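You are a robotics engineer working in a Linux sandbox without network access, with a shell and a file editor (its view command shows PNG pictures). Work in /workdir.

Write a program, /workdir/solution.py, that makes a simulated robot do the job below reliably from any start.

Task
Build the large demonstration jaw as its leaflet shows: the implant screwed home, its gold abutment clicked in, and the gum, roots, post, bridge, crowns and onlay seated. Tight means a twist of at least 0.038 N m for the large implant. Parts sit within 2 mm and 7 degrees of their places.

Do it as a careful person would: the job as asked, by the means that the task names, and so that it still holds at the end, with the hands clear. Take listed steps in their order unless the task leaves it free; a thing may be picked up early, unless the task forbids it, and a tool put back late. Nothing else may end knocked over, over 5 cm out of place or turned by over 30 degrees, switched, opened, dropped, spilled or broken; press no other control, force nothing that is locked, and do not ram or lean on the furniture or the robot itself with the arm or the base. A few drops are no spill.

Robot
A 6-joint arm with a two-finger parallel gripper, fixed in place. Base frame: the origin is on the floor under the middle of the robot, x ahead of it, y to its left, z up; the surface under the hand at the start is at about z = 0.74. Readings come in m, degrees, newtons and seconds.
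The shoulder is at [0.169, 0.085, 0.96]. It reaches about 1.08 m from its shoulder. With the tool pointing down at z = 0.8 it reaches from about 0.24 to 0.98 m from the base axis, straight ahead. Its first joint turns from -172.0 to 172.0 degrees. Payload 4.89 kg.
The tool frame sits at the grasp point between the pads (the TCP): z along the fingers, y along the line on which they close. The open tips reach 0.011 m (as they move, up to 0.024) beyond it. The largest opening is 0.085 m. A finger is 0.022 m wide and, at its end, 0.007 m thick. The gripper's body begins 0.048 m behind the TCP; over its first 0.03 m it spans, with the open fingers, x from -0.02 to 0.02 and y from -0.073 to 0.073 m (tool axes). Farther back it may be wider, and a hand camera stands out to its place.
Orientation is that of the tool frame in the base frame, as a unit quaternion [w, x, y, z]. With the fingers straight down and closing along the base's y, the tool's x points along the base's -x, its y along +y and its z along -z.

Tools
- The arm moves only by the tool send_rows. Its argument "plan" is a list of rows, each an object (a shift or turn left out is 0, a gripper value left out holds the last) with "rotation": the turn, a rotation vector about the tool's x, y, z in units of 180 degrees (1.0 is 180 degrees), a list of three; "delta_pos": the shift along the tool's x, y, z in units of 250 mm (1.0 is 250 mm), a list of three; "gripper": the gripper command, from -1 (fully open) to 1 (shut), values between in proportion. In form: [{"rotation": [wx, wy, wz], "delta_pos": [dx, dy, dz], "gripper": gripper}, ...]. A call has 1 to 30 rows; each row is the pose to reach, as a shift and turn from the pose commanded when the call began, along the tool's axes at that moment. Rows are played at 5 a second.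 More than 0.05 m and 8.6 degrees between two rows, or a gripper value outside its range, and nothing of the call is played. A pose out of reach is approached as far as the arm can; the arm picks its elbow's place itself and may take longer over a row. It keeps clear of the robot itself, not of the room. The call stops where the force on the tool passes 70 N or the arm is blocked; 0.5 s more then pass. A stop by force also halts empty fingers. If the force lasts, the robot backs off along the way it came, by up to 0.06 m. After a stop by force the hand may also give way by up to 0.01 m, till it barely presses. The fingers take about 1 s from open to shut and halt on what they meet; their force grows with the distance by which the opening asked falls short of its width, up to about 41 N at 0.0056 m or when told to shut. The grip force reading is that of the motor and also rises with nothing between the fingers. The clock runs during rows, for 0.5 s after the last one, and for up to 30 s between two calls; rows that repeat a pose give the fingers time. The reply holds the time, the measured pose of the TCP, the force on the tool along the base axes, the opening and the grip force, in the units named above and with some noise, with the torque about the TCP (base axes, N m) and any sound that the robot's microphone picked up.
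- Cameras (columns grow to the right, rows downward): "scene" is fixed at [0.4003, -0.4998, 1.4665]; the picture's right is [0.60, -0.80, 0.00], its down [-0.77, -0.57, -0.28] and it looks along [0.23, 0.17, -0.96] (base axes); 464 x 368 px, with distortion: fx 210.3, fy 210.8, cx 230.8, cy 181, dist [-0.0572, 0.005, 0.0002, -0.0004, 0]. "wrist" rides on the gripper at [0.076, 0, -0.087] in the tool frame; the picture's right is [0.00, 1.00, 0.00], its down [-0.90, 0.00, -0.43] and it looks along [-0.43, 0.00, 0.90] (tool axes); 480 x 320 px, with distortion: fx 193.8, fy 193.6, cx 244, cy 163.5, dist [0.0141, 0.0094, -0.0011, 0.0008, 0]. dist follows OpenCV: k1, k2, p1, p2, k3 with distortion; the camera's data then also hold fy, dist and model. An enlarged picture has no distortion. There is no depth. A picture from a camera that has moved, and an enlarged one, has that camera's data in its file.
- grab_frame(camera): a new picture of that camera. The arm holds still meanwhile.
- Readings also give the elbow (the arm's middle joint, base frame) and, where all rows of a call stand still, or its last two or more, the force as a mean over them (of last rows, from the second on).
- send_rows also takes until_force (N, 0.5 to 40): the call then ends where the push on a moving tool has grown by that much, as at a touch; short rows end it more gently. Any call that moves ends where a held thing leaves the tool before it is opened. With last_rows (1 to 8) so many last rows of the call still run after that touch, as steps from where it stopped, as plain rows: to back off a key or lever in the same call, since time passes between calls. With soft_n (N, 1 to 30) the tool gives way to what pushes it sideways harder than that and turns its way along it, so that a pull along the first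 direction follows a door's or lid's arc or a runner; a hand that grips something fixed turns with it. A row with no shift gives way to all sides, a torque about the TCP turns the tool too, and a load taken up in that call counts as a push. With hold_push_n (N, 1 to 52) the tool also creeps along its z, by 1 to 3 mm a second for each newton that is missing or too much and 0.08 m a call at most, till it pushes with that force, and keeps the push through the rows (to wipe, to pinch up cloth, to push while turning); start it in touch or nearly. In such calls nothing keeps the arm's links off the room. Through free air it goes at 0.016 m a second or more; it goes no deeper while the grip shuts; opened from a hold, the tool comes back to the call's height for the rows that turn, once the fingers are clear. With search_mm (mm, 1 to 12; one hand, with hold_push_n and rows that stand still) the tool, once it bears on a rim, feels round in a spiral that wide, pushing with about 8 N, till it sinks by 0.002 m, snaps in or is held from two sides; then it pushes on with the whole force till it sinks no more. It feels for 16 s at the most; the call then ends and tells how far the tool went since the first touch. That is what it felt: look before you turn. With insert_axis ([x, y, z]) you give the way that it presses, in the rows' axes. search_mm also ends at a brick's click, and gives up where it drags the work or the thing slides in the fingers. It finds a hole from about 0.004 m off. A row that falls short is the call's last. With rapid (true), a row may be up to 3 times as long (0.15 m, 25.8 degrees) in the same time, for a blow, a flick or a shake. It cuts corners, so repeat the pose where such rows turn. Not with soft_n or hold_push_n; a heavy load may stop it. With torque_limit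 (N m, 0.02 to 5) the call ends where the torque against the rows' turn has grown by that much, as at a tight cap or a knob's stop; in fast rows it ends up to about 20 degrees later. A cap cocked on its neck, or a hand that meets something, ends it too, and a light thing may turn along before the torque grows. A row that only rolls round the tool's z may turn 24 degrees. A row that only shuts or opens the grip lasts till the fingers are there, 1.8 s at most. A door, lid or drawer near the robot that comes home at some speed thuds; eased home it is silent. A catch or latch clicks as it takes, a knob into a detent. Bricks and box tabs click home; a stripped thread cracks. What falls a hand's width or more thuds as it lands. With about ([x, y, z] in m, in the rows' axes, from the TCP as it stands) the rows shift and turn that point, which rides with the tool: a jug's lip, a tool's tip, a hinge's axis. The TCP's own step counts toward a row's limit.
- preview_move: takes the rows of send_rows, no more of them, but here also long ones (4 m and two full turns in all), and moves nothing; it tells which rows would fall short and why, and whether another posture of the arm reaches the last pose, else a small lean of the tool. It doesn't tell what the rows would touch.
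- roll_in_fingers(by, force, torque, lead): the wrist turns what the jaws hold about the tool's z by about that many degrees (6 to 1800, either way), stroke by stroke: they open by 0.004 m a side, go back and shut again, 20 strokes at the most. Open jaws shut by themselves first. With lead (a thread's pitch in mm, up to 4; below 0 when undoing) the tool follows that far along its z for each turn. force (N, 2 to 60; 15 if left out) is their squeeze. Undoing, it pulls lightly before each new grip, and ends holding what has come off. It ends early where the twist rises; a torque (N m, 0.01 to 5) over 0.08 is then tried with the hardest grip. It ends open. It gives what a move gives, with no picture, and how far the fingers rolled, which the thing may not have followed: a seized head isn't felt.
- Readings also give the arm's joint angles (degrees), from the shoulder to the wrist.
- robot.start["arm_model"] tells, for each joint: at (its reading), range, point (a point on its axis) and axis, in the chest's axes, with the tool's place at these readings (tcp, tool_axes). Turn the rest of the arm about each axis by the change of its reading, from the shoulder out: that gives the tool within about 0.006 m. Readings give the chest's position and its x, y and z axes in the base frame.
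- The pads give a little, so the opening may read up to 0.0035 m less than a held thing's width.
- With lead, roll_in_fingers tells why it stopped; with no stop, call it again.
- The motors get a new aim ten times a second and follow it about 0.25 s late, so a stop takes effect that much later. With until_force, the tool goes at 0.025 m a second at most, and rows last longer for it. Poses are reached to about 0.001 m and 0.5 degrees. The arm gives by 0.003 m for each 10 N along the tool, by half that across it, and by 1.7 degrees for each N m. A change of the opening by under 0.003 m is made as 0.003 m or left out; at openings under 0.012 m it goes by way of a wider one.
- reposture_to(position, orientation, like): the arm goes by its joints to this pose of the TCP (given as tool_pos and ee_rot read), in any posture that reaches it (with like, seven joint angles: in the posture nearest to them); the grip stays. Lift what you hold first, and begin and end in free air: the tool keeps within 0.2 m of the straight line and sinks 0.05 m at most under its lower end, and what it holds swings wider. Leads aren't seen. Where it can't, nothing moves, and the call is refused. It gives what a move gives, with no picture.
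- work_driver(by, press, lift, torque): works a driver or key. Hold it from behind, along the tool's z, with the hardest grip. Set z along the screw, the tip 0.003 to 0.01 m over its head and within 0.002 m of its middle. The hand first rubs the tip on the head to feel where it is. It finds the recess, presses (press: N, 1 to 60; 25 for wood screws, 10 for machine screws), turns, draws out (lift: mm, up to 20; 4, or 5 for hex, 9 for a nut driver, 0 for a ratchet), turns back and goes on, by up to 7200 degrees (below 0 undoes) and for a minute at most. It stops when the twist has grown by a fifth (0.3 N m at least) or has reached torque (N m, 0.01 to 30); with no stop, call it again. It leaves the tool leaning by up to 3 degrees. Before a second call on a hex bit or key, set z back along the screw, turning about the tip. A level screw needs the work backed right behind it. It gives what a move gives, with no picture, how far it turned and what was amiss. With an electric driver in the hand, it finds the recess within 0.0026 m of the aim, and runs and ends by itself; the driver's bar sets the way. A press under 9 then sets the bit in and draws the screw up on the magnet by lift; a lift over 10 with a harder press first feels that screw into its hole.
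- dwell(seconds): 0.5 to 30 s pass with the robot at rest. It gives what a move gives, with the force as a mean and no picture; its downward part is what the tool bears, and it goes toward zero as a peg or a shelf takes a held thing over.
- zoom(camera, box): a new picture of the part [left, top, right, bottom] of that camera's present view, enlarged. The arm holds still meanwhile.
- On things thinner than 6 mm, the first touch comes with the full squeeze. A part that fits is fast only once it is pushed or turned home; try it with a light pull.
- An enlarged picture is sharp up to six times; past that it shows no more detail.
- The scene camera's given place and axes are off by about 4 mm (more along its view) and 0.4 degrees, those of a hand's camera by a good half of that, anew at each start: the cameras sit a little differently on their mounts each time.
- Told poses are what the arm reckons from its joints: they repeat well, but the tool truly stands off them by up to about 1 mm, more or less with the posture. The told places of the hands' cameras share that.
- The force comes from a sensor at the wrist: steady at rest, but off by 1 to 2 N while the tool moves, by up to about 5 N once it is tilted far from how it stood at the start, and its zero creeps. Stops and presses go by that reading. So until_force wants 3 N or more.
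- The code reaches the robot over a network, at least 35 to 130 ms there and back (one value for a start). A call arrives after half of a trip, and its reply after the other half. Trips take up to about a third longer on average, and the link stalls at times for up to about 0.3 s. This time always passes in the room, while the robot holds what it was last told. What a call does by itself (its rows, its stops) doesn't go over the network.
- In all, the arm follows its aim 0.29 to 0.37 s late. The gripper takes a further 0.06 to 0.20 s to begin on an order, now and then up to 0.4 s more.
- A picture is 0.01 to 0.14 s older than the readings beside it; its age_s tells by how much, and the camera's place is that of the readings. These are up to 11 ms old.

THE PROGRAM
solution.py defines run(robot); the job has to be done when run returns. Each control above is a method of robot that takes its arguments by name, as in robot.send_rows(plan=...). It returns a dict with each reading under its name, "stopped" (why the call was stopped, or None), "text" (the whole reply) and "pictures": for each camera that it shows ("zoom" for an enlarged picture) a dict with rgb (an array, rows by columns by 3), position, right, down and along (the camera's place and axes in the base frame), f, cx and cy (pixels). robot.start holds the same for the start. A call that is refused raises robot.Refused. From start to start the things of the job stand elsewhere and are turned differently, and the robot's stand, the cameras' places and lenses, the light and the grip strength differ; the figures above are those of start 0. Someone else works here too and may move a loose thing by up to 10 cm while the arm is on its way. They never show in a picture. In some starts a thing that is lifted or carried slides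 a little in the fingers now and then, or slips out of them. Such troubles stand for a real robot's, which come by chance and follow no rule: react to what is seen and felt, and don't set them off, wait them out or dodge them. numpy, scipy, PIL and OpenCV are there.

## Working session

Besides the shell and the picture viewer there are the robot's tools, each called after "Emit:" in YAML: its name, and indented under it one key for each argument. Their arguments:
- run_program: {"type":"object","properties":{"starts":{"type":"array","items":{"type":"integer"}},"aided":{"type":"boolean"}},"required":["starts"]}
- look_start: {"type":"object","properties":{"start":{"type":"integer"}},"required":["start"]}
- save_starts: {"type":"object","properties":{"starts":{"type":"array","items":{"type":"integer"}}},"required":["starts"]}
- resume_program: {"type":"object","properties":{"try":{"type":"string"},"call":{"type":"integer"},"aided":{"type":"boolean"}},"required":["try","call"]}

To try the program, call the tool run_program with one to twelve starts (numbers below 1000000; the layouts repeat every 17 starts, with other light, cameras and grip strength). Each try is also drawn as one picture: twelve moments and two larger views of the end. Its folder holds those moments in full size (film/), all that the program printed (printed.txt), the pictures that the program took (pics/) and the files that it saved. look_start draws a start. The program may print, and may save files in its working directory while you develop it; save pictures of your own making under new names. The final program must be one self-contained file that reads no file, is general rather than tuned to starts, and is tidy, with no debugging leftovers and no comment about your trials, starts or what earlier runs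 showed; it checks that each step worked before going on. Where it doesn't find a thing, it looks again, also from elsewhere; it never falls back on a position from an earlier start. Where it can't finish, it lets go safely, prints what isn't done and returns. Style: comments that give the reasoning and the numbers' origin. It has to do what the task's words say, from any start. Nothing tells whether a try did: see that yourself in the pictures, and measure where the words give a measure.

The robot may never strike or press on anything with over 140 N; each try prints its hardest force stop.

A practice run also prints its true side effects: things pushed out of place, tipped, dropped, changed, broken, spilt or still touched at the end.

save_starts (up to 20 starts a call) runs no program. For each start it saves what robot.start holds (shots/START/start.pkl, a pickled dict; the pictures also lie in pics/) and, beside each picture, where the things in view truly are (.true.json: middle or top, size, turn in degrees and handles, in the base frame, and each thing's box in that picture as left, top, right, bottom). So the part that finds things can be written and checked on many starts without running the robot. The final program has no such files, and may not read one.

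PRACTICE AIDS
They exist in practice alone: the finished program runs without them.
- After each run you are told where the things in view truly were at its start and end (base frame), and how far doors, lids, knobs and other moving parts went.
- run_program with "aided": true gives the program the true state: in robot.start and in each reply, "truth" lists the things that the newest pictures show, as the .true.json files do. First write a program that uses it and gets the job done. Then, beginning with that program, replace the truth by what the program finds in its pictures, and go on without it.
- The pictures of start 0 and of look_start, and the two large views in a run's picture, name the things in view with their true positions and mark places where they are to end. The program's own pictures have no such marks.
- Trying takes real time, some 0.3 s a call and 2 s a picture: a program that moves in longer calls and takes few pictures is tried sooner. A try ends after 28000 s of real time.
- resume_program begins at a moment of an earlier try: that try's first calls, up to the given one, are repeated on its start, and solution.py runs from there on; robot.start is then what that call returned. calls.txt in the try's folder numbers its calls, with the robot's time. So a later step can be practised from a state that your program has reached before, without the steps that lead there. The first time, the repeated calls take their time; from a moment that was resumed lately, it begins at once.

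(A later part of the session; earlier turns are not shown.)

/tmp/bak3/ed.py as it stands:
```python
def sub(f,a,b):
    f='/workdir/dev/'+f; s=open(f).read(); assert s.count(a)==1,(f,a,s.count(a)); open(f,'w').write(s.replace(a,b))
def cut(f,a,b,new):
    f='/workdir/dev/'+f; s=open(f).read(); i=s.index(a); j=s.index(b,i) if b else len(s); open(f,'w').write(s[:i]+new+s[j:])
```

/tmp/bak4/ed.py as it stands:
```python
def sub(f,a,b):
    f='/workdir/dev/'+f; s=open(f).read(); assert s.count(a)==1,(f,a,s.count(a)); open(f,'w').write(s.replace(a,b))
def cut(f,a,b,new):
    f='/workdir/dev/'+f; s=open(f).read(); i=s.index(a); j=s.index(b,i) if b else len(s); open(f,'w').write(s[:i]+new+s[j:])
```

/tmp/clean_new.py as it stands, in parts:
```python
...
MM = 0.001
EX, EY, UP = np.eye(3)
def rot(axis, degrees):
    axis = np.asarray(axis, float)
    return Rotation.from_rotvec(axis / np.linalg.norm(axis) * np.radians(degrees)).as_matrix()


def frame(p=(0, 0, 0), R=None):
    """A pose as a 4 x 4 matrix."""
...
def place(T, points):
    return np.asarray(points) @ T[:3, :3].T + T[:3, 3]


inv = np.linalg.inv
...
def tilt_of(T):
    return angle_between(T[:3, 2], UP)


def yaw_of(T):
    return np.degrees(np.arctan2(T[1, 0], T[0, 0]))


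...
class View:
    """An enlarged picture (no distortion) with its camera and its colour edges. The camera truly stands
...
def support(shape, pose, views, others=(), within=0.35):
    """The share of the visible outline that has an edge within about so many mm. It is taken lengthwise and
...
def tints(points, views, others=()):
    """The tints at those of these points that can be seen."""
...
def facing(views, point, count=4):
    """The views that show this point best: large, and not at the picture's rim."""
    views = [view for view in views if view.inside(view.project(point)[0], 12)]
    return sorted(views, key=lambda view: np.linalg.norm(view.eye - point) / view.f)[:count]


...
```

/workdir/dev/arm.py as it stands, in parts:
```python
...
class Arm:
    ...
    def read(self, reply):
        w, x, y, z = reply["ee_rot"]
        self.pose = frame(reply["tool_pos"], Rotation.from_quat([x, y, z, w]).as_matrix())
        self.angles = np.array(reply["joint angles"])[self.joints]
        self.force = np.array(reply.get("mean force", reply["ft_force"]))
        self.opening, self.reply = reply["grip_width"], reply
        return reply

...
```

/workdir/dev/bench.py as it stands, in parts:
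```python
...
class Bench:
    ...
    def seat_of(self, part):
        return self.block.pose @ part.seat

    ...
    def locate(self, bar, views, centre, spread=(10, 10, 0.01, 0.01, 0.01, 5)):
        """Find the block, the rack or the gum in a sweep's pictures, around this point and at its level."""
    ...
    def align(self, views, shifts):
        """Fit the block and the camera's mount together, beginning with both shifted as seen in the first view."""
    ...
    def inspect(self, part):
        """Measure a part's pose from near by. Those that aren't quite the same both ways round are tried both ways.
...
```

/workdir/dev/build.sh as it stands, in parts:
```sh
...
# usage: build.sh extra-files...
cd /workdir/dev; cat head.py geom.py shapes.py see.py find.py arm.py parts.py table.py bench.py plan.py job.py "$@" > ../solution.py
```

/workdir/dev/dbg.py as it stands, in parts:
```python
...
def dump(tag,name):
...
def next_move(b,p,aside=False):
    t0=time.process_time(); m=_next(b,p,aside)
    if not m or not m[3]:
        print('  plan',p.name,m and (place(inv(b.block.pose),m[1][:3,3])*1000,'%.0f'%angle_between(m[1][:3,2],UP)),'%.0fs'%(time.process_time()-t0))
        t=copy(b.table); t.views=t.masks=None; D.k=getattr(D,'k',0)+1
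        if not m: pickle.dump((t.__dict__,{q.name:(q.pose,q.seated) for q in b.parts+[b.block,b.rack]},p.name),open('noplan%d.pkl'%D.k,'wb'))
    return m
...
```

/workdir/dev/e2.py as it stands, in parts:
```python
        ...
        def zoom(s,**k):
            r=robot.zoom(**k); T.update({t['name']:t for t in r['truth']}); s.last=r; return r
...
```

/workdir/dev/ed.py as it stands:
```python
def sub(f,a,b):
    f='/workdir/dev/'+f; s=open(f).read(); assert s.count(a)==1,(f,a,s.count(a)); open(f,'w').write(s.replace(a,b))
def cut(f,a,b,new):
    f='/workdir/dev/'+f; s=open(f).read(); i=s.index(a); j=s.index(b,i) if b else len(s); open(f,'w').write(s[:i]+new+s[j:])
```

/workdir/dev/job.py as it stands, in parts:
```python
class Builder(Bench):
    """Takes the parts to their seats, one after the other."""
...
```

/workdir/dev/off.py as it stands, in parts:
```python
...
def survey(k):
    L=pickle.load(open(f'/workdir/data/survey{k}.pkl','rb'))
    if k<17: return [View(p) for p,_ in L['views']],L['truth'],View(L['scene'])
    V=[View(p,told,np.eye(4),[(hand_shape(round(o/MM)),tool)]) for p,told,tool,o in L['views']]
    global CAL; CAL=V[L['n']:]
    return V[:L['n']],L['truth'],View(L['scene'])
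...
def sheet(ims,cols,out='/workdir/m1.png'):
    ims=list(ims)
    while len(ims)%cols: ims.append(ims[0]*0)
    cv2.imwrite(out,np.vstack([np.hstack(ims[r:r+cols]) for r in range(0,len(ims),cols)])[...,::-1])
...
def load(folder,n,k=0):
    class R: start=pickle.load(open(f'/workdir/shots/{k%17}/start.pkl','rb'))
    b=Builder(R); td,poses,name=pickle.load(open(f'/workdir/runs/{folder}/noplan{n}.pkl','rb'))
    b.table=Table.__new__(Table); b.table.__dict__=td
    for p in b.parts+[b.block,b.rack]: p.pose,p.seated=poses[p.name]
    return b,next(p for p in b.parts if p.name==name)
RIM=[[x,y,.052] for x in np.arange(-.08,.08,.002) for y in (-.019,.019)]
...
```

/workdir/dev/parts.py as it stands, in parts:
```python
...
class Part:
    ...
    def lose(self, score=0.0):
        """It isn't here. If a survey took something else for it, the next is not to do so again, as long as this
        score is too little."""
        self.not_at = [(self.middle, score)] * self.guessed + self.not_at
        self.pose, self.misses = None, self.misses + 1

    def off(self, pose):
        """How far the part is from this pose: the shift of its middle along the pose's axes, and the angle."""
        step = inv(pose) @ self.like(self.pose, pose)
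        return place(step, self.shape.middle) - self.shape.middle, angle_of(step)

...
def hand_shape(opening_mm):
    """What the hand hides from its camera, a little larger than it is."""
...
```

View /workdir/runs/045_start106/film.png

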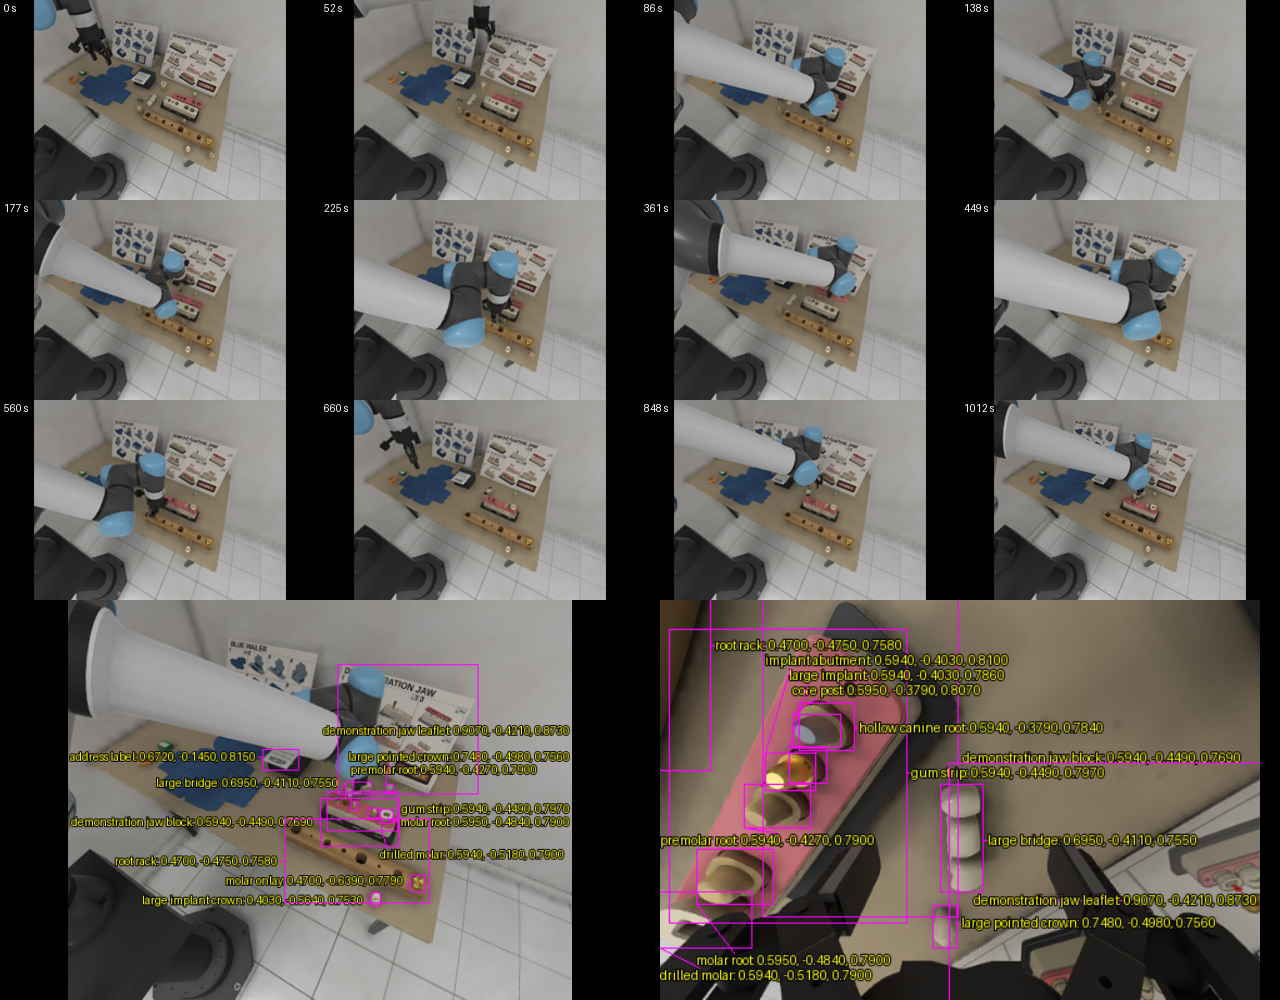

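```bash
cd /workdir/dev; python - <<'E'
exec(open('/workdir/dev/ed.py').read())
sub('parts.py','''        self.not_at = [(self.middle, score)] * self.guessed + self.not_at
''','''        if self.guessed:
            self.not_at.append((self.middle, score))
''')
E
grep -n "\] \* " *.py | grep -v "^t_\|^e[0-9]\|^ba\|^fit_\|^exp\|^ortho\|^probe\|^vs\|^fb\|^mont\|shapes0" | cut -c1-170; cd ..; grep -n "left the tool" runs/045_start106/calls.txt | cut -c1-250; sed -n 1,3p runs/045_start106/calls.txt | cut -c1-300
```

```text
arm.py:112:        return self.play(poses + [T] * rest, opening, **options)
arm.py:156:                self.line(shifted(self.aim, self.force * [0.5, 0.5, 1] * 0.0003), rest=2)
arm.py:161:        self.play([self.aim] * 3, opening)
bench.py:62:        points = hand_cloud(*[5 * round(opening / MM / 5)] * 2)[::3]
bench.py:339:            levels += [level] * all(abs(level - other) > 0.004 for other in levels)
bench.py:348:            poses = [pose] + [pose @ twist(np.r_[0, 0, 0, 0, 0, np.pi], part.shape.middle)] * (part.twins == 1)
geom.py:108:        for number, side in enumerate([-2] * len(under) + [-1] * len(rims)):
geom.py:113:        self.rims = [np.float32(rim[:, :2] * MM) for rim in rims]
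job.py:97:        self.held, self.grip = part, shifted(inv(grasp.tool), (inv(self.arm.pose) @ T)[:3, 3] * [1, 0, 1])
job.py:132:            aside = target[:3, 1] * (0.07 if self.held is self.gum else 0)
job.py:150:        hand = hand_cloud(*[round(self.arm.opening / MM)] * 2)
job.py:241:                self.arm.play([self.arm.aim] * 15, hold_push_n=force)
parts.py:19:        self.seat, self.home, self.slot = [frame([at[0] * MM, 0, at[1] * MM]) if at else None
plan.py:61:                    scored += [(sure - 0.01 * abs(aside), tips, R)] * bool(skew < 0.36)
plan.py:72:    slid = x + R[2, 0] / R[2, 2] * (0.002 - z)
plan.py:163:            lines = [unit(np.cross(pose[:3, 2], UP))] * bool(tilt_of(pose) > 18)
plan.py:178:                slant = np.r_[UP * part.shape.high[0] * np.sin(angle), -angle * line @ pose[:3, :3]]
see.py:96:        det = e1[:, 0] * e2[:, 1] - e1[:, 1] * e2[:, 0]
see.py:104:        near = 1 / (w[j, 0] + a[i, j] * (w[j, 1] - w[j, 0]) + b[i, j] * (w[j, 2] - w[j, 0]))
see.py:123:    local = shape.points[chosen[which, 0]] * (1 - share) + shape.points[chosen[which, 1]] * share
see.py:125:    normals = step[which, ::-1] * [1, -1] / length[which, None]
see.py:134:    c, s = normals[..., 0] ** 2 - normals[..., 1] ** 2, 2 * normals[..., 0] * normals[..., 1]
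see.py:135:    return np.sqrt(np.maximum(t[..., 0] * c + t[..., 1] * s, 0))
see.py:141:    s = strength(view, pixels[:, None] + steps[:, None] * normals[:, None], normals[:, None])
see.py:160:    slope = np.c_[normals, -((pixels - view.centre) * normals).sum(1) / view.f] * (view.f / depth)[:, None]
see.py:187:        H, g = np.diag([0.0] * 6 + [1e5] * 3 + [1e4] * 3), np.zeros(12)
see.py:270:        pixels = self.whole.centre + q[:, :2] * scale
1 0.0 s zoom
2 0.1 s zoom
3 31.6 s send_rows
```

```bash
cd /workdir/dev; sed -n 1,150p bench.py; cat dbg.py
```

```text
TABLE = 0.74  # the task's rough height of the table, until a touch has measured it


class Bench:
    """What is known of the things on the table: how it is found out, and how the hand moves among them."""

    def __init__(self, robot):
        self.robot, self.arm = robot, Arm(robot)
        self.eye = Eye(robot, self.arm)
        self.parts, self.block, self.rack = kit(), Part("block", BLOCK), Part("rack", RACK)
        self.gum = self.parts[1]
        self.table, self.white, self.sweeps = None, None, 0
        self.held = self.grip = None  # the part in the hand, and its pose in the tool frame

    def bodies(self, but=None):
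        """All that is known to stand on the table."""
        return [part.body for part in [self.block, self.rack] + self.parts
                if part.pose is not None and part is not but and part is not self.held]

    def screens(self, but=None):
        """What may hide things from the camera. The loose gum is low and full of holes, so it doesn't count."""
        bodies = [body for body in self.bodies(but) if self.gum.seated or body[0] is not GUM]
        return bodies + [(part.shape, self.arm.pose @ self.grip) for part in [self.held] if part not in (None, but)]

    def looks(self, part):
        """The part's shape; for the block, together with what sits in it."""
        inside = [(other.shape, inv(part.pose) @ other.pose)
                  for other in self.parts if other.seated and part is self.block]
        return part.shape.joined(inside) if inside else part.shape

    def missing(self):
        return [part for part in self.parts if part.pose is None and part is not self.gum]

    def seat_of(self, part):
        return self.block.pose @ part.seat

    def holes(self, part):
        """Where in the rack the part may stand."""
        if self.rack.pose is None:
            return []
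        return [self.rack.pose @ hole for hole in (part.home, part.slot) if hole is not None]

    def move_block(self, pose):
        for part in self.parts:
            if part.seated:
                part.pose = pose @ inv(self.block.pose) @ part.pose
        self.block.pose = pose

    # Moving

    def ceiling(self):
        """The level to stay over in free air: 20 mm beside and 12 mm over everything, and everywhere over the
        tallest loose part (59 mm), since one may have been put anywhere."""
        return np.maximum(self.table.floor(self.bodies(), 10), self.table.level + 0.06) + 0.012

    def lift_needed(self, T, ceiling, opening=None):
        """By how much the hand at T lies under the ceiling, with what it holds, which may swing by 30 degrees."""
        if opening is None:
            opening = self.arm.opening
        points = hand_cloud(*[5 * round(opening / MM / 5)] * 2)[::3]
        if self.held:
            points = np.vstack([points] + [place(self.swung(turn), self.held.shape.points) for turn in (-30, 0, 30)])
        return max(0.0, -self.table.gap(ceiling, place(T, points)))

    def swung(self, degrees):
        """The grip after the part has turned so far about the line between the pads, 4 mm from their tips."""
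        return twist(np.r_[0, 0, 0, EY * np.radians(degrees)], UP * (tip_reach(self.arm.opening) - 0.004)) @ self.grip

    def go(self, T, opening=None):
        """To T, crossing at the lowest free level that is also over the jaw, which may have been moved.
        With no map yet, that is over the leaflet (265 mm)."""
        if self.table is None:
            crossing = self.arm.crossing(T, TABLE + 0.3)
        else:
            jaw = place(self.block.pose, self.looks(self.block).points)[:, 2].max()
            ceiling, level = np.maximum(self.ceiling(), jaw + 0.008), 0.0
            for _ in range(5):
                crossing = self.arm.crossing(T, level)
                lifts = [max(self.lift_needed(pose, ceiling, width) for width in (None, opening)) for pose in crossing]
                if max(lifts) < MM:
                    break
                level = max(pose[2, 3] + lift for pose, lift in zip(crossing, lifts) if lift > 0) + MM
        # The fingers stay as they are until they have risen clear.
        changes = opening is not None and abs(opening - self.arm.opening) > 0.002
        if changes and crossing[0][2, 3] > self.arm.aim[2, 3] + 0.01:
            self.arm.follow(crossing[:1])
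        self.arm.follow(crossing + [T], opening)

    def over(self, T, opening=None):
        """The pose in free air over T, drawn in towards the robot if it is out of reach."""
        raised = shifted(T, UP * max(0.02, self.lift_needed(T, self.ceiling(), opening)))
        poses = (shifted(raised, -by * outward(T[:3, 3])) for by in np.arange(0, 0.05, 0.005))
        return next((pose for pose in poses if self.arm.solve(pose) is not None), raised)

    def rise(self):
        self.arm.follow([self.over(self.arm.aim)])

    def stand(self, point, offset, R):
        """Go to a free pose that has the point at about this offset in the tool frame, or a little farther, with
        the tool turned as near to R as the arm's reach allows. Returns whether there is one."""
        ceiling = None if self.table is None else self.ceiling()
        for lean, turn in product(range(0, 37, 6), (0, 25, -25)):
            Q = rot(np.cross(outward(point), UP), lean) @ rot(UP, turn) @ R
            T = frame(point - Q @ offset, Q)
            lift = max(0, TABLE + 0.29 - T[2, 3]) if ceiling is None else self.lift_needed(T, ceiling, OPEN)
            T = shifted(T, UP * lift)
            angles = self.arm.solve(T)
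            if angles is None or lift > 0.1:
                continue
            if ceiling is None or self.table.gap(ceiling, self.arm.links(angles)) > 0:
                self.go(T, OPEN)
                return True
        return False

    # Looking over the whole table

    def sweep(self, block):
        """Pictures from 0.39 m up, of all the table within 0.3 m of the block and on to beyond the label feeder.
        Each is of a half of the rows that the fingers leave free. Later sweeps look from 50 mm to one side
        or another, so that what was hidden or faint may show."""
        aside = rot(UP, 110 * self.sweeps) @ EX * (0.05 if self.sweeps else 0)
        block, views = shifted(away_from_robot(block), aside), []
        self.sweeps += 1
        R = block[:3, :3] @ rot(UP, 90) @ DOWN
        width, rows = self.eye.whole.size[0], self.eye.whole.size[1] / 2
        for row, y in enumerate((-0.2, -0.04, 0.12)):
            for x in (-0.44, -0.22, 0, 0.22)[::-1 if row % 2 else 1]:
                if self.stand(place(block, [x, y, 0]), np.array([0.076, 0, 0.3]), R):
                    views += [self.eye.take([left, 6, left + width / 2, rows + 6]) for left in (4, width / 2)]
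        return views

    def guesses(self):
        """Where within the arm's reach (0.95 m) either camera suggests that the block is. The best guesses are those
        with the rack and the gum near."""
        height, width = self.robot.start["pictures"]["scene"]["rgb"].shape[:2]
        scene, scored = View(self.robot.zoom(camera="scene", box=[0, 0, width, height])["pictures"]["zoom"]), []
        for view in (scene, self.eye.take([0, 0, *self.eye.whole.size])):
            blocks, *others = [find_bar(shape, [view], UP * TABLE, 0.95, 3 * MM) for shape in (BLOCK, RACK, GUM)]
            scored += [(score + sum(max([s for s, T in found if np.linalg.norm((T - pose)[:3, 3]) < 0.25], default=0)
                                    for found in others), pose) for score, pose in blocks]
        return [pose for _, pose in sorted(scored, key=first, reverse=True) if np.linalg.norm(pose[:2, 3]) < 0.95]

    def find_block(self):
        """Returns the pictures of a sweep around the block. If the arm hides it, it is looked for again with the hand
        to the right, to the left and ahead."""
        tried = []
        for bearing in (None, -55, 55, 0):
            if bearing is not None:


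# ---- development logging ----
import pickle, time, traceback
np.set_printoptions(precision=1, suppress=True, linewidth=200)
NAMES={'implant':'large implant','gum':'gum strip','canine root':'hollow canine root','post':'core post','abutment':'implant abutment','bridge':'large bridge','pointed crown':'large pointed crown','implant crown':'large implant crown','onlay':'molar onlay','block':'demonstration jaw block','rack':'root rack'}
class D: truth={}; calls=0; n=0; b=None; ctx=''; t=0
class Proxy:
    def __init__(s,r): s.r=r; s.start=r.start; s.Refused=r.Refused; s.note(r.start)
    def note(s,r):
        for t in r.get('truth') or []:
            o=D.truth.get(t['name'])
            if o and np.linalg.norm(np.subtract(o['centre'],t['centre']))>.012 and not (D.b and D.b.held and NAMES.get(D.b.held.name,D.b.held.name)==t['name']) and t['name']!=getattr(D,'last',None): print('   ## MOVED',t['name'],np.subtract(t['centre'],o['centre'])*1000,'tilt',t.get('tilt'),'call',D.calls)
            D.truth[t['name']]=t
    def __getattr__(s,n):
        def f(**k):
            r=getattr(s.r,n)(**k); D.calls+=1; s.note(r); D.t=r.get('time_s',D.t)
            if 'tool_pos' in r: D.file.write('%d %s %s %s %s F %s M %s w %.1f %s\n'%(D.calls,n,len(k.get('plan',[])),{a:b for a,b in k.items() if a!='plan'},np.array(r['tool_pos'])*1000,r['ft_force'],r['moment'],r['grip_width']*1000,(r['stopped'] or '')[:40]))
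            h=[l for l in r['text'].split('\n') if l.startswith('heard')]
            if h or (r['stopped'] and 'until_force' not in k) or 'search_mm' in k: print('   ##',D.calls,n,r['stopped'],h,[l for l in r['text'].split('\n') if 'search' in l or 'felt' in l or 'first touch' in l])
            if D.b and D.b.held: D.last=NAMES.get(D.b.held.name,D.b.held.name)
            return r
        return f
def rv(T): return np.degrees(Rotation.from_matrix(T[:3,:3]).as_rotvec())
def vs_truth(p,pose):
    t=D.truth.get(NAMES.get(p.name,p.name))
    if not t: return ''
    return 'err %s yaw %.0f tilt %s/%.0f'%((place(pose,p.shape.middle)-t['centre'])*1000,wrap(yaw_of(pose)-t['yaw']),t.get('tilt'),angle_between(pose[:3,2],UP))
_refit=refit
def refit(shape,pose,views,others,spreads,**o):
    poses=[fit(shape,pose,views,others,s,**o) for s in spreads]; sc=[support(shape,T,views,others) for T in poses]
    D.scores+=['/'.join('%.0f'%(100*x) for x in sc)]*(len(spreads)>1 or 'axes' not in o); D.views=views; D.others=others
    r=_refit(shape,pose,views,others,spreads,**o); D.fits.append((shape,r[1],r[0])); return r
def dump(tag,name):
    if not D.fits or not D.views: return
    shape,pose,_=max(D.fits,key=lambda f:f[2]); ims=[]
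    for v in D.views:
        im=np.uint8(np.clip(v.rgb[...,::-1]*1.3,0,255)).copy()
        for u in outline(shape,pose,v,D.others,110)[1]: cv2.circle(im,tuple((u*8).astype(int)),7,(255,255,0),-1,cv2.LINE_AA,3)
        ims.append(im)
    D.n+=1; cv2.imwrite('v%03d_%s_%s.jpg'%(D.n,tag,name.replace(' ','_')),np.hstack(ims))
    D.log.append((D.n,tag,name,[(cv2.imencode('.png',v.rgb)[1],v.told,v.pose,v.f,v.centre,v.blockers[0][1],D.b.arm.opening) for v in D.views],pose,{p.name:(p.pose,p.seated) for p in D.b.parts+[D.b.block,D.b.rack]},dict(D.truth)))
def hook(name,after):
    old=getattr(Builder,name)
    def new(s,*a,**k):
        D.scores=[]; D.fits=[]; before=(s.grip,a[0].pose if a and isinstance(a[0],Part) else None,s.held); r=None
        try: r=old(s,*a,**k); return r
        finally:
            try: after(s,before,r,*a)
            except Exception: traceback.print_exc()
    setattr(Builder,name,new)
def a_inspect(s,b,r,p):
    if p.pose is None: print(' inspect',p.name,D.scores,'LOST')
    else:
        sh,an=p.off(s.seat_of(p)); print(' inspect',p.name,D.scores,'seat %s %.1f'%(sh*1000,an) if np.linalg.norm(sh)<.02 else place(inv(s.block.pose),p.middle)*1000,vs_truth(p,p.pose),'call',D.calls)
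    dump('inspect',p.name)
def a_glance(s,b,r,p):
    print('  glance',p.name,D.scores,(place(p.pose,p.shape.middle)-place(b[1],p.shape.middle))*1000,'%.2f'%angle_of(inv(p.pose)@b[1])); dump('glance',p.name)
def a_sight(s,b,r,p):
    if s.held and s.arm.pose[2,3]-s.over(s.arm.pose)[2,3]<-.021 or r is None: print('  sight',p.name,D.scores,r is not None and (place(r,p.shape.middle)-p.middle)*1000); dump('sight',p.name)
def a_grip(s,b,r):
    if s.held: print('  in hand',D.scores,(place(s.grip,s.held.shape.middle)-place(b[0],s.held.shape.middle))*1000,rv(s.grip@inv(b[0])),vs_truth(s.held,s.arm.pose@s.grip)); dump('held',s.held.name)
def a_hold(s,b,r,p,g): print('  hold %.1f of %.1f lean %.0f'%(s.arm.opening*1000,g.width*1000,angle_between(s.arm.pose[:3,2],-UP)),'call',D.calls)
def a_lower(s,b,r,t,short,*a): print('  lower',r,place(inv(t),(s.arm.pose@s.grip)[:3,3])*1000,'short %.1f'%(short*1000),s.arm.force,'call',D.calls)
def a_survey(s,b,r):
    print('survey',D.calls,'#%d'%s.sweeps,'mount',s.eye.mount[:3,3]*1000,'level %.2f'%(s.block.pose[2,3]*1000),[(p.name,'MISSING' if p.pose is None else vs_truth(p,p.pose)) for p in s.parts+[s.block,s.rack] if p.pose is None or (NAMES.get(p.name,p.name) in D.truth and np.linalg.norm((p.middle-D.truth[NAMES.get(p.name,p.name)]['centre'])[:2])>.006)])
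def a_install(s,b,r,p):
    print('==',p.name,p.seated,'call',D.calls,'t %.0f'%D.t,'real %.0f'%(time.time()-D.t0))
def a_click(s,b,r,t): print('   click %.1f'%(s.height_over(t)*1000))
for n,f in dict(inspect=a_inspect,glance=a_glance,sight=a_sight,measure_grip=a_grip,take_hold=a_hold,lower=a_lower,survey=a_survey,install=a_install,click=a_click).items(): hook(n,f)
_sweep=Builder.sweep
def sweep(s,block):
    state={p.name:(p.pose,p.seated,p.brought,p.not_at) for p in s.parts+[s.block,s.rack]}; V=_sweep(s,block)
    if s.table is not None:
        pickle.dump((state,s.eye.mount,[(cv2.imencode('.png',v.rgb)[1],v.told,v.f,v.centre,v.blockers[0][1]) for v in V],dict(D.truth)),open('sweep%d.pkl'%s.sweeps,'wb'))
    return V
Builder.sweep=sweep
_next=next_move
def next_move(b,p,aside=False):
    t0=time.process_time(); m=_next(b,p,aside)
    if not m or not m[3]:
        print('  plan',p.name,m and (place(inv(b.block.pose),m[1][:3,3])*1000,'%.0f'%angle_between(m[1][:3,2],UP)),'%.0fs'%(time.process_time()-t0))
        t=copy(b.table); t.views=t.masks=None; D.k=getattr(D,'k',0)+1
        if not m: pickle.dump((t.__dict__,{q.name:(q.pose,q.seated) for q in b.parts+[b.block,b.rack]},p.name),open('noplan%d.pkl'%D.k,'wb'))
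    return m
_init=Builder.__init__
def init(s,robot): _init(s,robot); D.b=s
Builder.__init__=init
def summary():
    T=D.truth; b=T.get(NAMES['block'])
    if b:
        B=frame([*b['centre'][:2],.7405],rot(UP,b['yaw']))
        for p in D.b.parts:
            t=T.get(NAMES.get(p.name,p.name))
            if t: print('END',p.name,(place(inv(B),t['centre'])-place(p.seat,p.shape.middle))*1000,wrap(t['yaw']-b['yaw']),t['tilt'])
_run=run
def run(robot):
    D.t0=time.time(); D.file=open('replies.txt','w',buffering=1); D.log=[]; D.truth={}; D.calls=D.n=0; D.b=None
    try: _run(Proxy(robot))
    except Exception: traceback.print_exc(); print(traceback.format_exc())
    summary()
    pickle.dump(D.log,open('log.pkl','wb'))
    print(' '*3000)
```

```bash
cd /workdir; awk '{print $4}' runs/045_start106/calls.txt | sort | uniq -c; tail -n 260 runs/045_start106/calls.txt | awk '{printf "%s:%s:%s ", $1,$2,substr($4,1,1)}'; echo; ls runs/045_start106/pics | tail -n 30; cat dev/t_77.py; cat runs/045_start106/pics/$(ls runs/045_start106/pics | grep json | tail -1)
```

```text
      2 roll_in_fingers
    301 send_rows
    238 zoom
282:566.2:s 283:569.8:s 284:570.8:s 285:573.0:s 286:573.0:z 287:573.2:z 288:574.7:s 289:577.0:s 290:577.0:z 291:578.9:s 292:580.0:s 293:581.9:s 294:582.0:z 295:583.5:s 296:583.5:z 297:585.1:s 298:585.1:z 299:587.9:s 300:588.0:z 301:589.5:s 302:589.5:z 303:591.1:s 304:591.1:z 305:592.4:s 306:594.7:s 307:594.8:z 308:595.9:s 309:598.6:s 310:600.5:s 311:603.6:s 312:604.7:s 313:607.0:s 314:607.1:z 315:607.3:z 316:608.9:s 317:611.5:s 318:611.6:z 319:613.0:s 320:614.5:s 321:616.2:s 322:617.3:s 323:618.7:s 324:618.7:z 325:620.2:s 326:620.3:z 327:622.0:s 328:622.0:z 329:625.8:s 330:625.8:z 331:627.5:s 332:627.6:z 333:629.5:s 334:629.5:z 335:631.0:s 336:638.1:s 337:638.2:z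 338:639.5:s 339:643.6:s 340:645.5:s 341:649.6:s 342:650.7:s 343:652.3:s 344:653.4:s 345:660.2:s 346:662.7:s 347:662.7:z 348:662.8:z 349:664.9:s 350:665.0:z 351:665.0:z 352:667.2:s 353:667.3:z 354:667.3:z 355:669.5:s 356:669.5:z 357:669.5:z 358:671.5:s 359:671.5:z 360:671.6:z 361:673.9:s 362:673.9:z 363:674.0:z 364:676.1:s 365:676.1:z 366:676.2:z 367:678.3:s 368:678.4:z 369:678.4:z 370:680.4:s 371:680.4:z 372:680.5:z 373:682.6:s 374:682.6:z 375:682.7:z 376:684.8:s 377:684.9:z 378:684.9:z 379:687.0:s 380:687.1:z 381:687.1:z 382:710.0:s 383:710.0:z 384:712.0:s 385:712.0:z 386:714.1:s 387:714.2:z 388:745.3:s 389:749.0:s 390:749.0:z 391:750.1:s 392:754.0:s 393:756.3:s 394:758.6:s 395:760.0:s 396:761.1:s 397:764.8:s 398:764.8:z 399:764.9:z 400:767.0:s 401:767.0:z 402:767.1:z 403:769.2:s 404:769.3:z 405:769.3:z 406:771.5:s 407:771.5:z 408:771.5:z 409:773.5:s 410:773.5:z 411:773.6:z 412:775.9:s 413:775.9:z 414:776.0:z 415:778.4:s 416:778.5:z 417:778.5:z 418:780.6:s 419:780.7:z 420:780.7:z 421:782.7:s 422:782.7:z 423:782.8:z 424:784.9:s 425:784.9:z 426:785.0:z 427:787.1:s 428:787.2:z 429:787.2:z 430:789.2:s 431:789.2:z 432:789.3:z 433:812.4:s 434:812.4:z 435:814.4:s 436:814.4:z 437:816.5:s 438:816.6:z 439:847.7:s 440:851.6:s 441:851.6:z 442:852.7:s 443:856.6:s 444:858.9:s 445:860.8:s 446:862.1:s 447:863.2:s 448:866.7:s 449:866.8:z 450:866.8:z 451:869.1:s 452:869.1:z 453:869.2:z 454:871.3:s 455:871.4:z 456:871.4:z 457:873.7:s 458:873.8:z 459:873.8:z 460:875.6:s 461:875.6:z 462:875.6:z 463:877.6:s 464:877.6:z 465:877.7:z 466:879.8:s 467:879.8:z 468:879.9:z 469:882.0:s 470:882.0:z 471:882.1:z 472:884.2:s 473:884.4:z 474:884.5:z 475:886.6:s 476:886.6:z 477:886.7:z 478:888.8:s 479:888.9:z 480:888.9:z 481:890.9:s 482:890.9:z 483:890.9:z 484:909.0:s 485:909.0:z 486:911.0:s 487:911.0:z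 488:913.1:s 489:913.2:z 490:944.2:s 491:947.9:s 492:948.0:z 493:949.1:s 494:953.0:s 495:955.3:s 496:959.4:s 497:960.5:s 498:962.1:s 499:963.2:s 500:966.7:s 501:966.8:z 502:966.9:z 503:969.0:s 504:969.0:z 505:969.1:z 506:971.2:s 507:971.2:z 508:971.3:z 509:973.4:s 510:973.5:z 511:973.5:z 512:975.6:s 513:975.7:z 514:975.7:z 515:978.2:s 516:978.3:z 517:978.4:z 518:980.5:s 519:980.5:z 520:980.5:z 521:982.7:s 522:982.7:z 523:982.8:z 524:984.7:s 525:984.7:z 526:984.8:z 527:986.9:s 528:987.0:z 529:987.0:z 530:990.0:s 531:990.1:z 532:990.1:z 533:992.1:s 534:992.1:z 535:992.2:z 536:1008.5:s 537:1008.5:z 538:1010.1:s 539:1010.1:z 540:1012.0:s 541:1012.2:z 
559_zoom.json
559_zoom.png
560_zoom.json
560_zoom.png
562_zoom.json
562_zoom.png
563_zoom.json
563_zoom.png
565_zoom.json
565_zoom.png
566_zoom.json
566_zoom.png
568_zoom.json
568_zoom.png
569_zoom.json
569_zoom.png
571_zoom.json
571_zoom.png
572_zoom.json
572_zoom.png
574_zoom.json
574_zoom.png
575_zoom.json
575_zoom.png
577_zoom.json
577_zoom.png
580_zoom.json
580_zoom.png
582_zoom.json
582_zoom.png
exec(open('/workdir/dev/off.py').read())
import json,glob
folder='033_start77'
L=getlog(folder)
n=next(l[0] for l in L if l[1]=='inspect' and l[2]=='implant')
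name,V0,pose0,poses,truth=logged(folder,n)
mount=inv(V0[0].told)@V0[0].pose
class R: start=pickle.load(open(f'/workdir/shots/{77%17}/start.pkl','rb'))
b=Builder(R)
for p in b.parts+[b.block,b.rack]: p.pose,p.seated=poses[p.name]
T=Table.__new__(Table); T.level=b.block.pose[2,3]; T.corner=b.block.pose[:3,3]-[.62,.62,0]; T.top=np.ones((620,620),bool); T.heights=np.zeros((620,620),np.float32)
b.table=T; b.white=white_of(folder); p=b.parts[0]
def pic(i):
    f=glob.glob(f'/workdir/runs/032_start77/pics/{i:03d}*.png')[0]
    d=json.load(open(f[:-4]+'.json')); d['rgb']=cv2.imread(f)[...,::-1].copy()
    v=View(d); tool=v.told@inv(b.eye.in_tool)
    return View(d,v.told,mount,[(hand_shape(85),tool)])
print('033',support(p.shape,pose0,V0),[support(p.shape,pose0,[v]) for v in V0], np.median(tints(place(pose0,p.shape.middle+.8*(p.shape.cloud-p.shape.middle)),V0),0)-b.white)
ims=[]
for ids in ((57,60,62),(136,138,140)):
    V=[pic(i) for i in ids]
    c=np.mean([v.on_level(v.size/2,.747) for v in V],0); print(c,[v.size for v in V])
    found=b.search(p,p.rests+p.leanings,np.r_[c[:2],T.level],V,FREE,8)
    print([round(f[0],2) for f in found])
    if found:
        pose=max(found,key=first)[1]
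        for sp in (RESTING,FREE):
            P=fit(p.shape,pose,V,(),sp,(4,)+REACHES); print(support(p.shape,P,V),[round(support(p.shape,P,[v]),2) for v in V],np.median(tints(place(P,p.shape.middle+.8*(p.shape.cloud-p.shape.middle)),V),0)-b.white)
    for v in V:
        im=np.uint8(np.clip(v.rgb*1.6,0,255)).copy()
        if found:
            for u in outline(p.shape,P,v,(),130)[1]: cv2.circle(im,tuple((u*8).astype(int)),7,(0,255,255),-1,cv2.LINE_AA,3)
        ims.append(cv2.resize(im,(480,320)))
sheet(ims,3)
{"position": [0.6273, -0.3272, 0.9116], "right": [0.7589, 0.6512, 0.0033], "down": [0.5866, -0.6858, 0.4309], "along": [0.2829, -0.325, -0.9024], "f": 585.0, "cx": 243.1, "cy": 85.9, "age_s": 0.028}
```

```bash
cd /workdir/dev; cat off.py | head -70; cat > t_calls.py <<'E'
import sys,glob,cv2,numpy as np
def zoomfiles(folder):
    calls=[l.split() for l in open(f'/workdir/runs/{folder}/calls.txt')]
    z=[int(c[0]) for c in calls if c[3]=='zoom']
    f=sorted(glob.glob(f'/workdir/runs/{folder}/pics/*zoom.png'))
    assert len(z)==len(f),(len(z),len(f))
    return dict(zip(z,f))
if __name__=='__main__':
    Z=zoomfiles(sys.argv[1]); ims=[]
    for c in map(int,sys.argv[2:]):
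        im=np.uint8(np.clip(cv2.imread(Z[c])*1.4,0,255)); im=cv2.resize(im,(400,267)); cv2.putText(im,str(c),(5,20),0,.7,(0,255,255),2); ims.append(im)
    while len(ims)%4: ims.append(ims[0]*0)
    cv2.imwrite('/workdir/dev/sheet.png',np.vstack([np.hstack(ims[i:i+4]) for i in range(0,len(ims),4)]))
E
python t_calls.py 045_start106 330 332 334 337 383 385 387 390 434 436 438 441 485 487 489 492 537 539 541
```

```text
import pickle,sys,time
for f in ('head','geom','shapes','see','find','arm','parts','table','bench','plan','job'): exec(open(f'/workdir/dev/{f}.py').read())
np.set_printoptions(precision=2,suppress=True,linewidth=200)
NAMES={'implant':'large implant','gum':'gum strip','canine root':'hollow canine root','post':'core post','abutment':'implant abutment','bridge':'large bridge','pointed crown':'large pointed crown','implant crown':'large implant crown','onlay':'molar onlay','block':'demonstration jaw block','rack':'root rack'}
def survey(k):
    L=pickle.load(open(f'/workdir/data/survey{k}.pkl','rb'))
    if k<17: return [View(p) for p,_ in L['views']],L['truth'],View(L['scene'])
    V=[View(p,told,np.eye(4),[(hand_shape(round(o/MM)),tool)]) for p,told,tool,o in L['views']]
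    global CAL; CAL=V[L['n']:]
    return V[:L['n']],L['truth'],View(L['scene'])
def tpose(t,z=.7405): return frame([t['centre'][0],t['centre'][1],z],rot(UP,t['yaw']))
def sheet(ims,cols,out='/workdir/m1.png'):
    ims=list(ims)
    while len(ims)%cols: ims.append(ims[0]*0)
    cv2.imwrite(out,np.vstack([np.hstack(ims[r:r+cols]) for r in range(0,len(ims),cols)])[...,::-1])
def setup(k):
    V,T,S=survey(k); B=tpose(T[NAMES['block']])
    if k>=17:
        W=facing(V,B[:3,3]+UP*.03)+CAL; B=fit(BLOCK,B,W,(),(10,10,8,.01,.01,10),(6,4,3),count=300); B[2,3]=.7405; B,mount=fit(BLOCK,B,W,(),LEVEL,(6,4)+REACHES,mount=np.eye(4),count=300)
        print('  cal',(B[:2,3]-T[NAMES['block']]['centre'][:2])*1000,mount[:3,3]*1000,'%.2f'%angle_of(mount),['%.2f'%support(BLOCK,B,[v]) for v in W])
        for v in V: v.set_mount(mount)
    bodies=[(BLOCK,B)]+[(s,fit(s,tpose(T[NAMES[n]],B[2,3]),V,spread=LEVEL)) for s,n in ((RACK,'rack'),(GUM,'gum'))]
    return V,T,B,bodies

def overlay(shape,pose,v,others=(),size=110,out=220):
    c=v.project(place(pose,shape.middle))[0]; k=out/size
    im=cv2.warpAffine(np.uint8(np.clip(v.rgb*1.4,0,255)),np.array([[k,0,out/2-k*c[0]],[0,k,out/2-k*c[1]]]),(out,out),flags=cv2.INTER_CUBIC)
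    for u in outline(shape,pose,v,others,70)[1]: cv2.circle(im,tuple((((u-c)*k+out/2)*8).astype(int)),7,(0,255,255),-1,cv2.LINE_AA,3)
    return im

def load(folder,n,k=0):
    class R: start=pickle.load(open(f'/workdir/shots/{k%17}/start.pkl','rb'))
    b=Builder(R); td,poses,name=pickle.load(open(f'/workdir/runs/{folder}/noplan{n}.pkl','rb'))
    b.table=Table.__new__(Table); b.table.__dict__=td
    for p in b.parts+[b.block,b.rack]: p.pose,p.seated=poses[p.name]
    return b,next(p for p in b.parts if p.name==name)
RIM=[[x,y,.052] for x in np.arange(-.08,.08,.002) for y in (-.019,.019)]
@lru_cache(4)
def getlog(folder): return pickle.load(open(f'/workdir/runs/{folder}/log.pkl','rb'))
def white_of(folder):
    n=next(l[0] for l in getlog(folder) if l[2]=='block' and l[1]=='glance' and np.linalg.norm(l[4][:2,3]-l[6][NAMES['block']]['centre'][:2])<.005); _,V,pose,_,_=logged(folder,n); return np.median(tints(place(pose,RIM),V),0)
def logged(folder,n):
    L=getlog(folder)
    _,tag,name,vs,pose,poses,truth=next(l for l in L if l[0]==n); V=[]
    for png,told,vp,f,c,tool,o in vs:
        V.append(View({'rgb':cv2.imdecode(png,1),'f':f,'cx':c[0],'cy':c[1]},told,inv(told)@vp,[(hand_shape(round(o/MM)),tool)]))
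    return name,V,pose,poses,truth
```

View /workdir/dev/sheet.png

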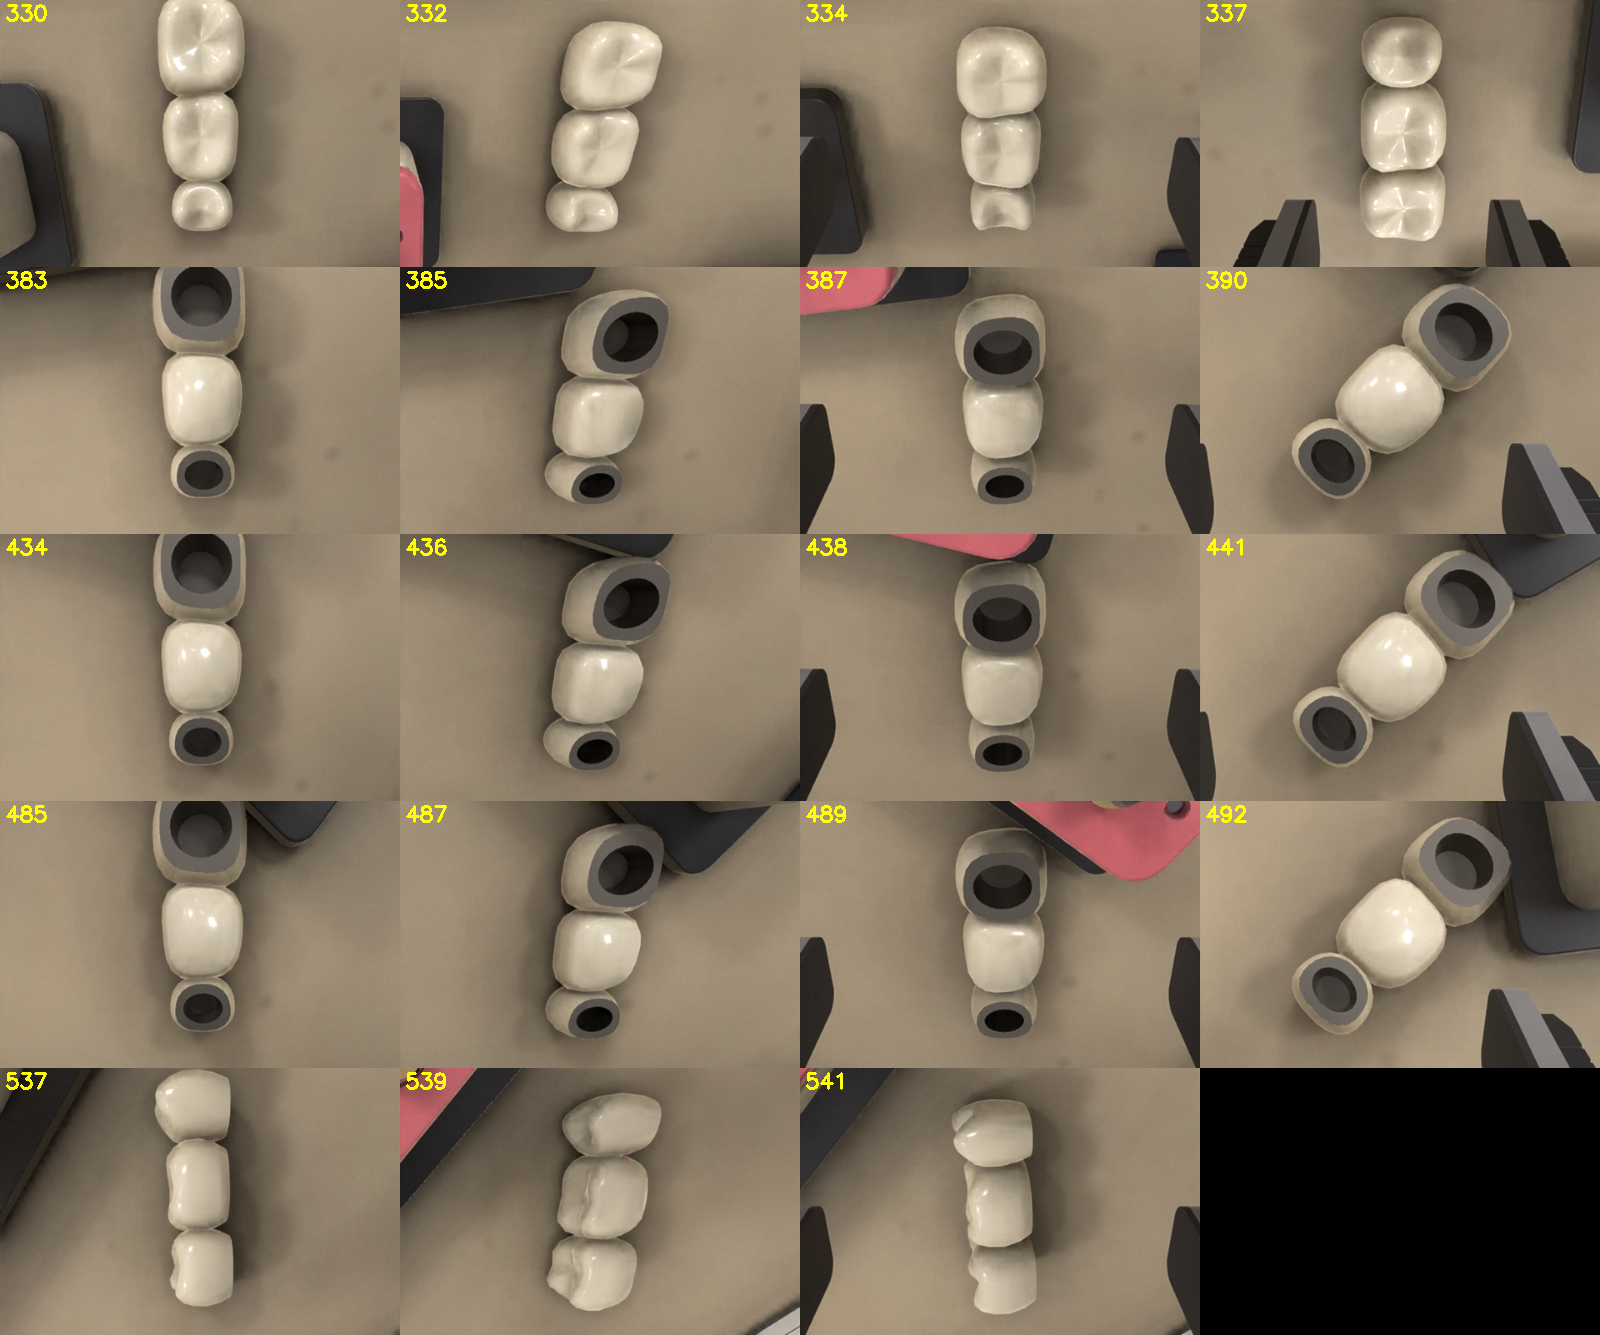

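```bash
cd /workdir/dev; export OMP_NUM_THREADS=1 OPENBLAS_NUM_THREADS=1; cat > t_106.py <<'E'
exec(open('/workdir/dev/off.py').read())
import json,glob
from t_calls import zoomfiles
folder='045_start106'; Z=zoomfiles(folder)
class R: start=pickle.load(open(f'/workdir/shots/{106%17}/start.pkl','rb'))
b=Builder(R)
def pic(c,mount=np.eye(4),o=85):
    f=Z[c]; d=json.load(open(f[:-4]+'.json')); d['rgb']=cv2.imread(f)[...,::-1].copy()
    v=View(d); tool=v.told@inv(b.eye.in_tool)
    return View(d,v.told,mount,[(hand_shape(o),tool)])
first_sweep=[pic(c) for c in sorted(Z) if 3<c<52][:32]
B=frame([.594,-.449,.7405],rot(UP,-90))
print([c for c in sorted(Z) if c<70])
b.block.pose=B
assert b.locate(b.block,first_sweep[:24],B[:3,3])
W=[pic(c) for c in sorted(Z) if 3<c<56]
W=facing(W[:24],B[:3,3]+UP*.03)+W[24:28]
b.align(W,[np.array([x,y,0])*MM for x,y in product((0,-5,5),repeat=2)]); print(b.block.pose[:3,3],b.eye.mount[:3,3]*1000)
b.align(W,[UP*(.7405-b.block.pose[2,3])]); print(b.block.pose[:3,3],b.eye.mount[:3,3]*1000)
b.white=np.median(tints(place(b.block.pose,RIM),W),0); mount=b.eye.mount
for p in b.parts[:8]: p.pose,p.seated,p.fast=b.seat_of(p),True,True
p=b.parts[8]; p.brought=True
for n,(lo,hi,close) in enumerate([(346,381,(383,385,387)),(397,432,(434,436,438)),(448,483,(485,487,489)),(500,535,(537,539,541))]):
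    V=[pic(c,mount) for c in sorted(Z) if lo<=c<=hi]
    b.table=True; b.sweep=lambda blk:V; p.pose=None
    b.survey()
    print([(q.name,q.pose is not None and (q.middle*1000).round()) for q in b.parts[8:]+[b.rack,b.block]])
    C=[pic(c,mount) for c in close]; b.close_views=lambda part:C
    b.inspect(p); print('tilt',tilt_of(p.pose),'yaw',yaw_of(p.pose),p.middle,p.guessed,support(p.shape,p.pose,C))
    t=copy(b.table); t.views=t.masks=None
    pickle.dump((t.__dict__,{q.name:(q.pose,q.seated) for q in b.parts+[b.block,b.rack]},p.name),open(f'/workdir/runs/{folder}/noplan{n}.pkl','wb'))
    t0=time.time(); m=next_move(b,p); print(time.time()-t0)
    if m: print('width',m[0].width,m[0].opening,'line in part',m[0].tool[:3,1],'z',m[0].tool[:3,2],'target tilt',tilt_of(m[1]))
    else: print('none')
E
python t_106.py
```

```text
[1, 2, 4, 5, 7, 8, 10, 11, 13, 14, 16, 17, 19, 20, 22, 23, 25, 26, 28, 29, 31, 32, 34, 35, 37, 38, 40, 42, 44, 46, 51, 53, 55, 57, 60, 67]
[ 0.6  -0.45  0.74] [ 1.59  2.51 -0.47]
[ 0.6  -0.45  0.74] [ 1.59  2.51 -0.47]
[('bridge', array([ 686., -334.,  753.])), ('pointed crown', array([ 748., -497.,  756.])), ('implant crown', array([ 403., -563.,  754.])), ('onlay', array([ 470., -638.,  780.])), ('rack', array([ 470., -474.,  758.])), ('block', array([ 598., -448.,  770.]))]
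tilt 175.75326620556024 yaw 172.30207062084037 [ 0.69 -0.33  0.75] False 0.6322611427451025
21.180899620056152
width 0.04445042980076961 0.06541948096433055 line in part [ 0.71  0.7  -0.07] z [ 0.37 -0.28  0.89] target tilt 89.1095398178556
[('bridge', array([ 679., -341.,  754.])), ('pointed crown', array([ 748., -497.,  756.])), ('implant crown', array([ 403., -563.,  754.])), ('onlay', array([ 470., -639.,  779.])), ('rack', array([ 470., -474.,  758.])), ('block', array([ 595., -448.,  770.]))]
tilt 176.46730818664346 yaw -165.42616566968826 [ 0.68 -0.34  0.75] False 0.6151172791837701
25.676429986953735
width 0.04441237042430886 0.06531734649832299 line in part [ 0.71  0.7  -0.06] z [ 0.37 -0.29  0.88] target tilt 87.95795547091133
[('bridge', array([ 674., -352.,  754.])), ('pointed crown', array([ 748., -497.,  756.])), ('implant crown', array([ 403., -563.,  754.])), ('onlay', array([ 470., -639.,  779.])), ('rack', array([ 470., -474.,  758.])), ('block', array([ 595., -448.,  770.]))]
tilt 177.9612901076526 yaw -142.09254612755402 [ 0.67 -0.35  0.75] False 0.6066876057917338
23.609687566757202
width 0.02482567743865857 0.06477255775743787 line in part [ 0.71  0.71 -0.04] z [ 0.43 -0.39  0.82] target tilt 85.79195229244387
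[('bridge', array([ 696., -409.,  757.])), ('pointed crown', array([ 748., -497.,  756.])), ('implant crown', array([ 403., -563.,  754.])), ('onlay', array([ 470., -639.,  779.])), ('rack', array([ 471., -474.,  758.])), ('block', array([ 595., -448.,  770.]))]
tilt 79.41893826687112 yaw -47.19220788319026 [ 0.7  -0.41  0.76] False 0.6371993003932304
67.90612554550171
none
```

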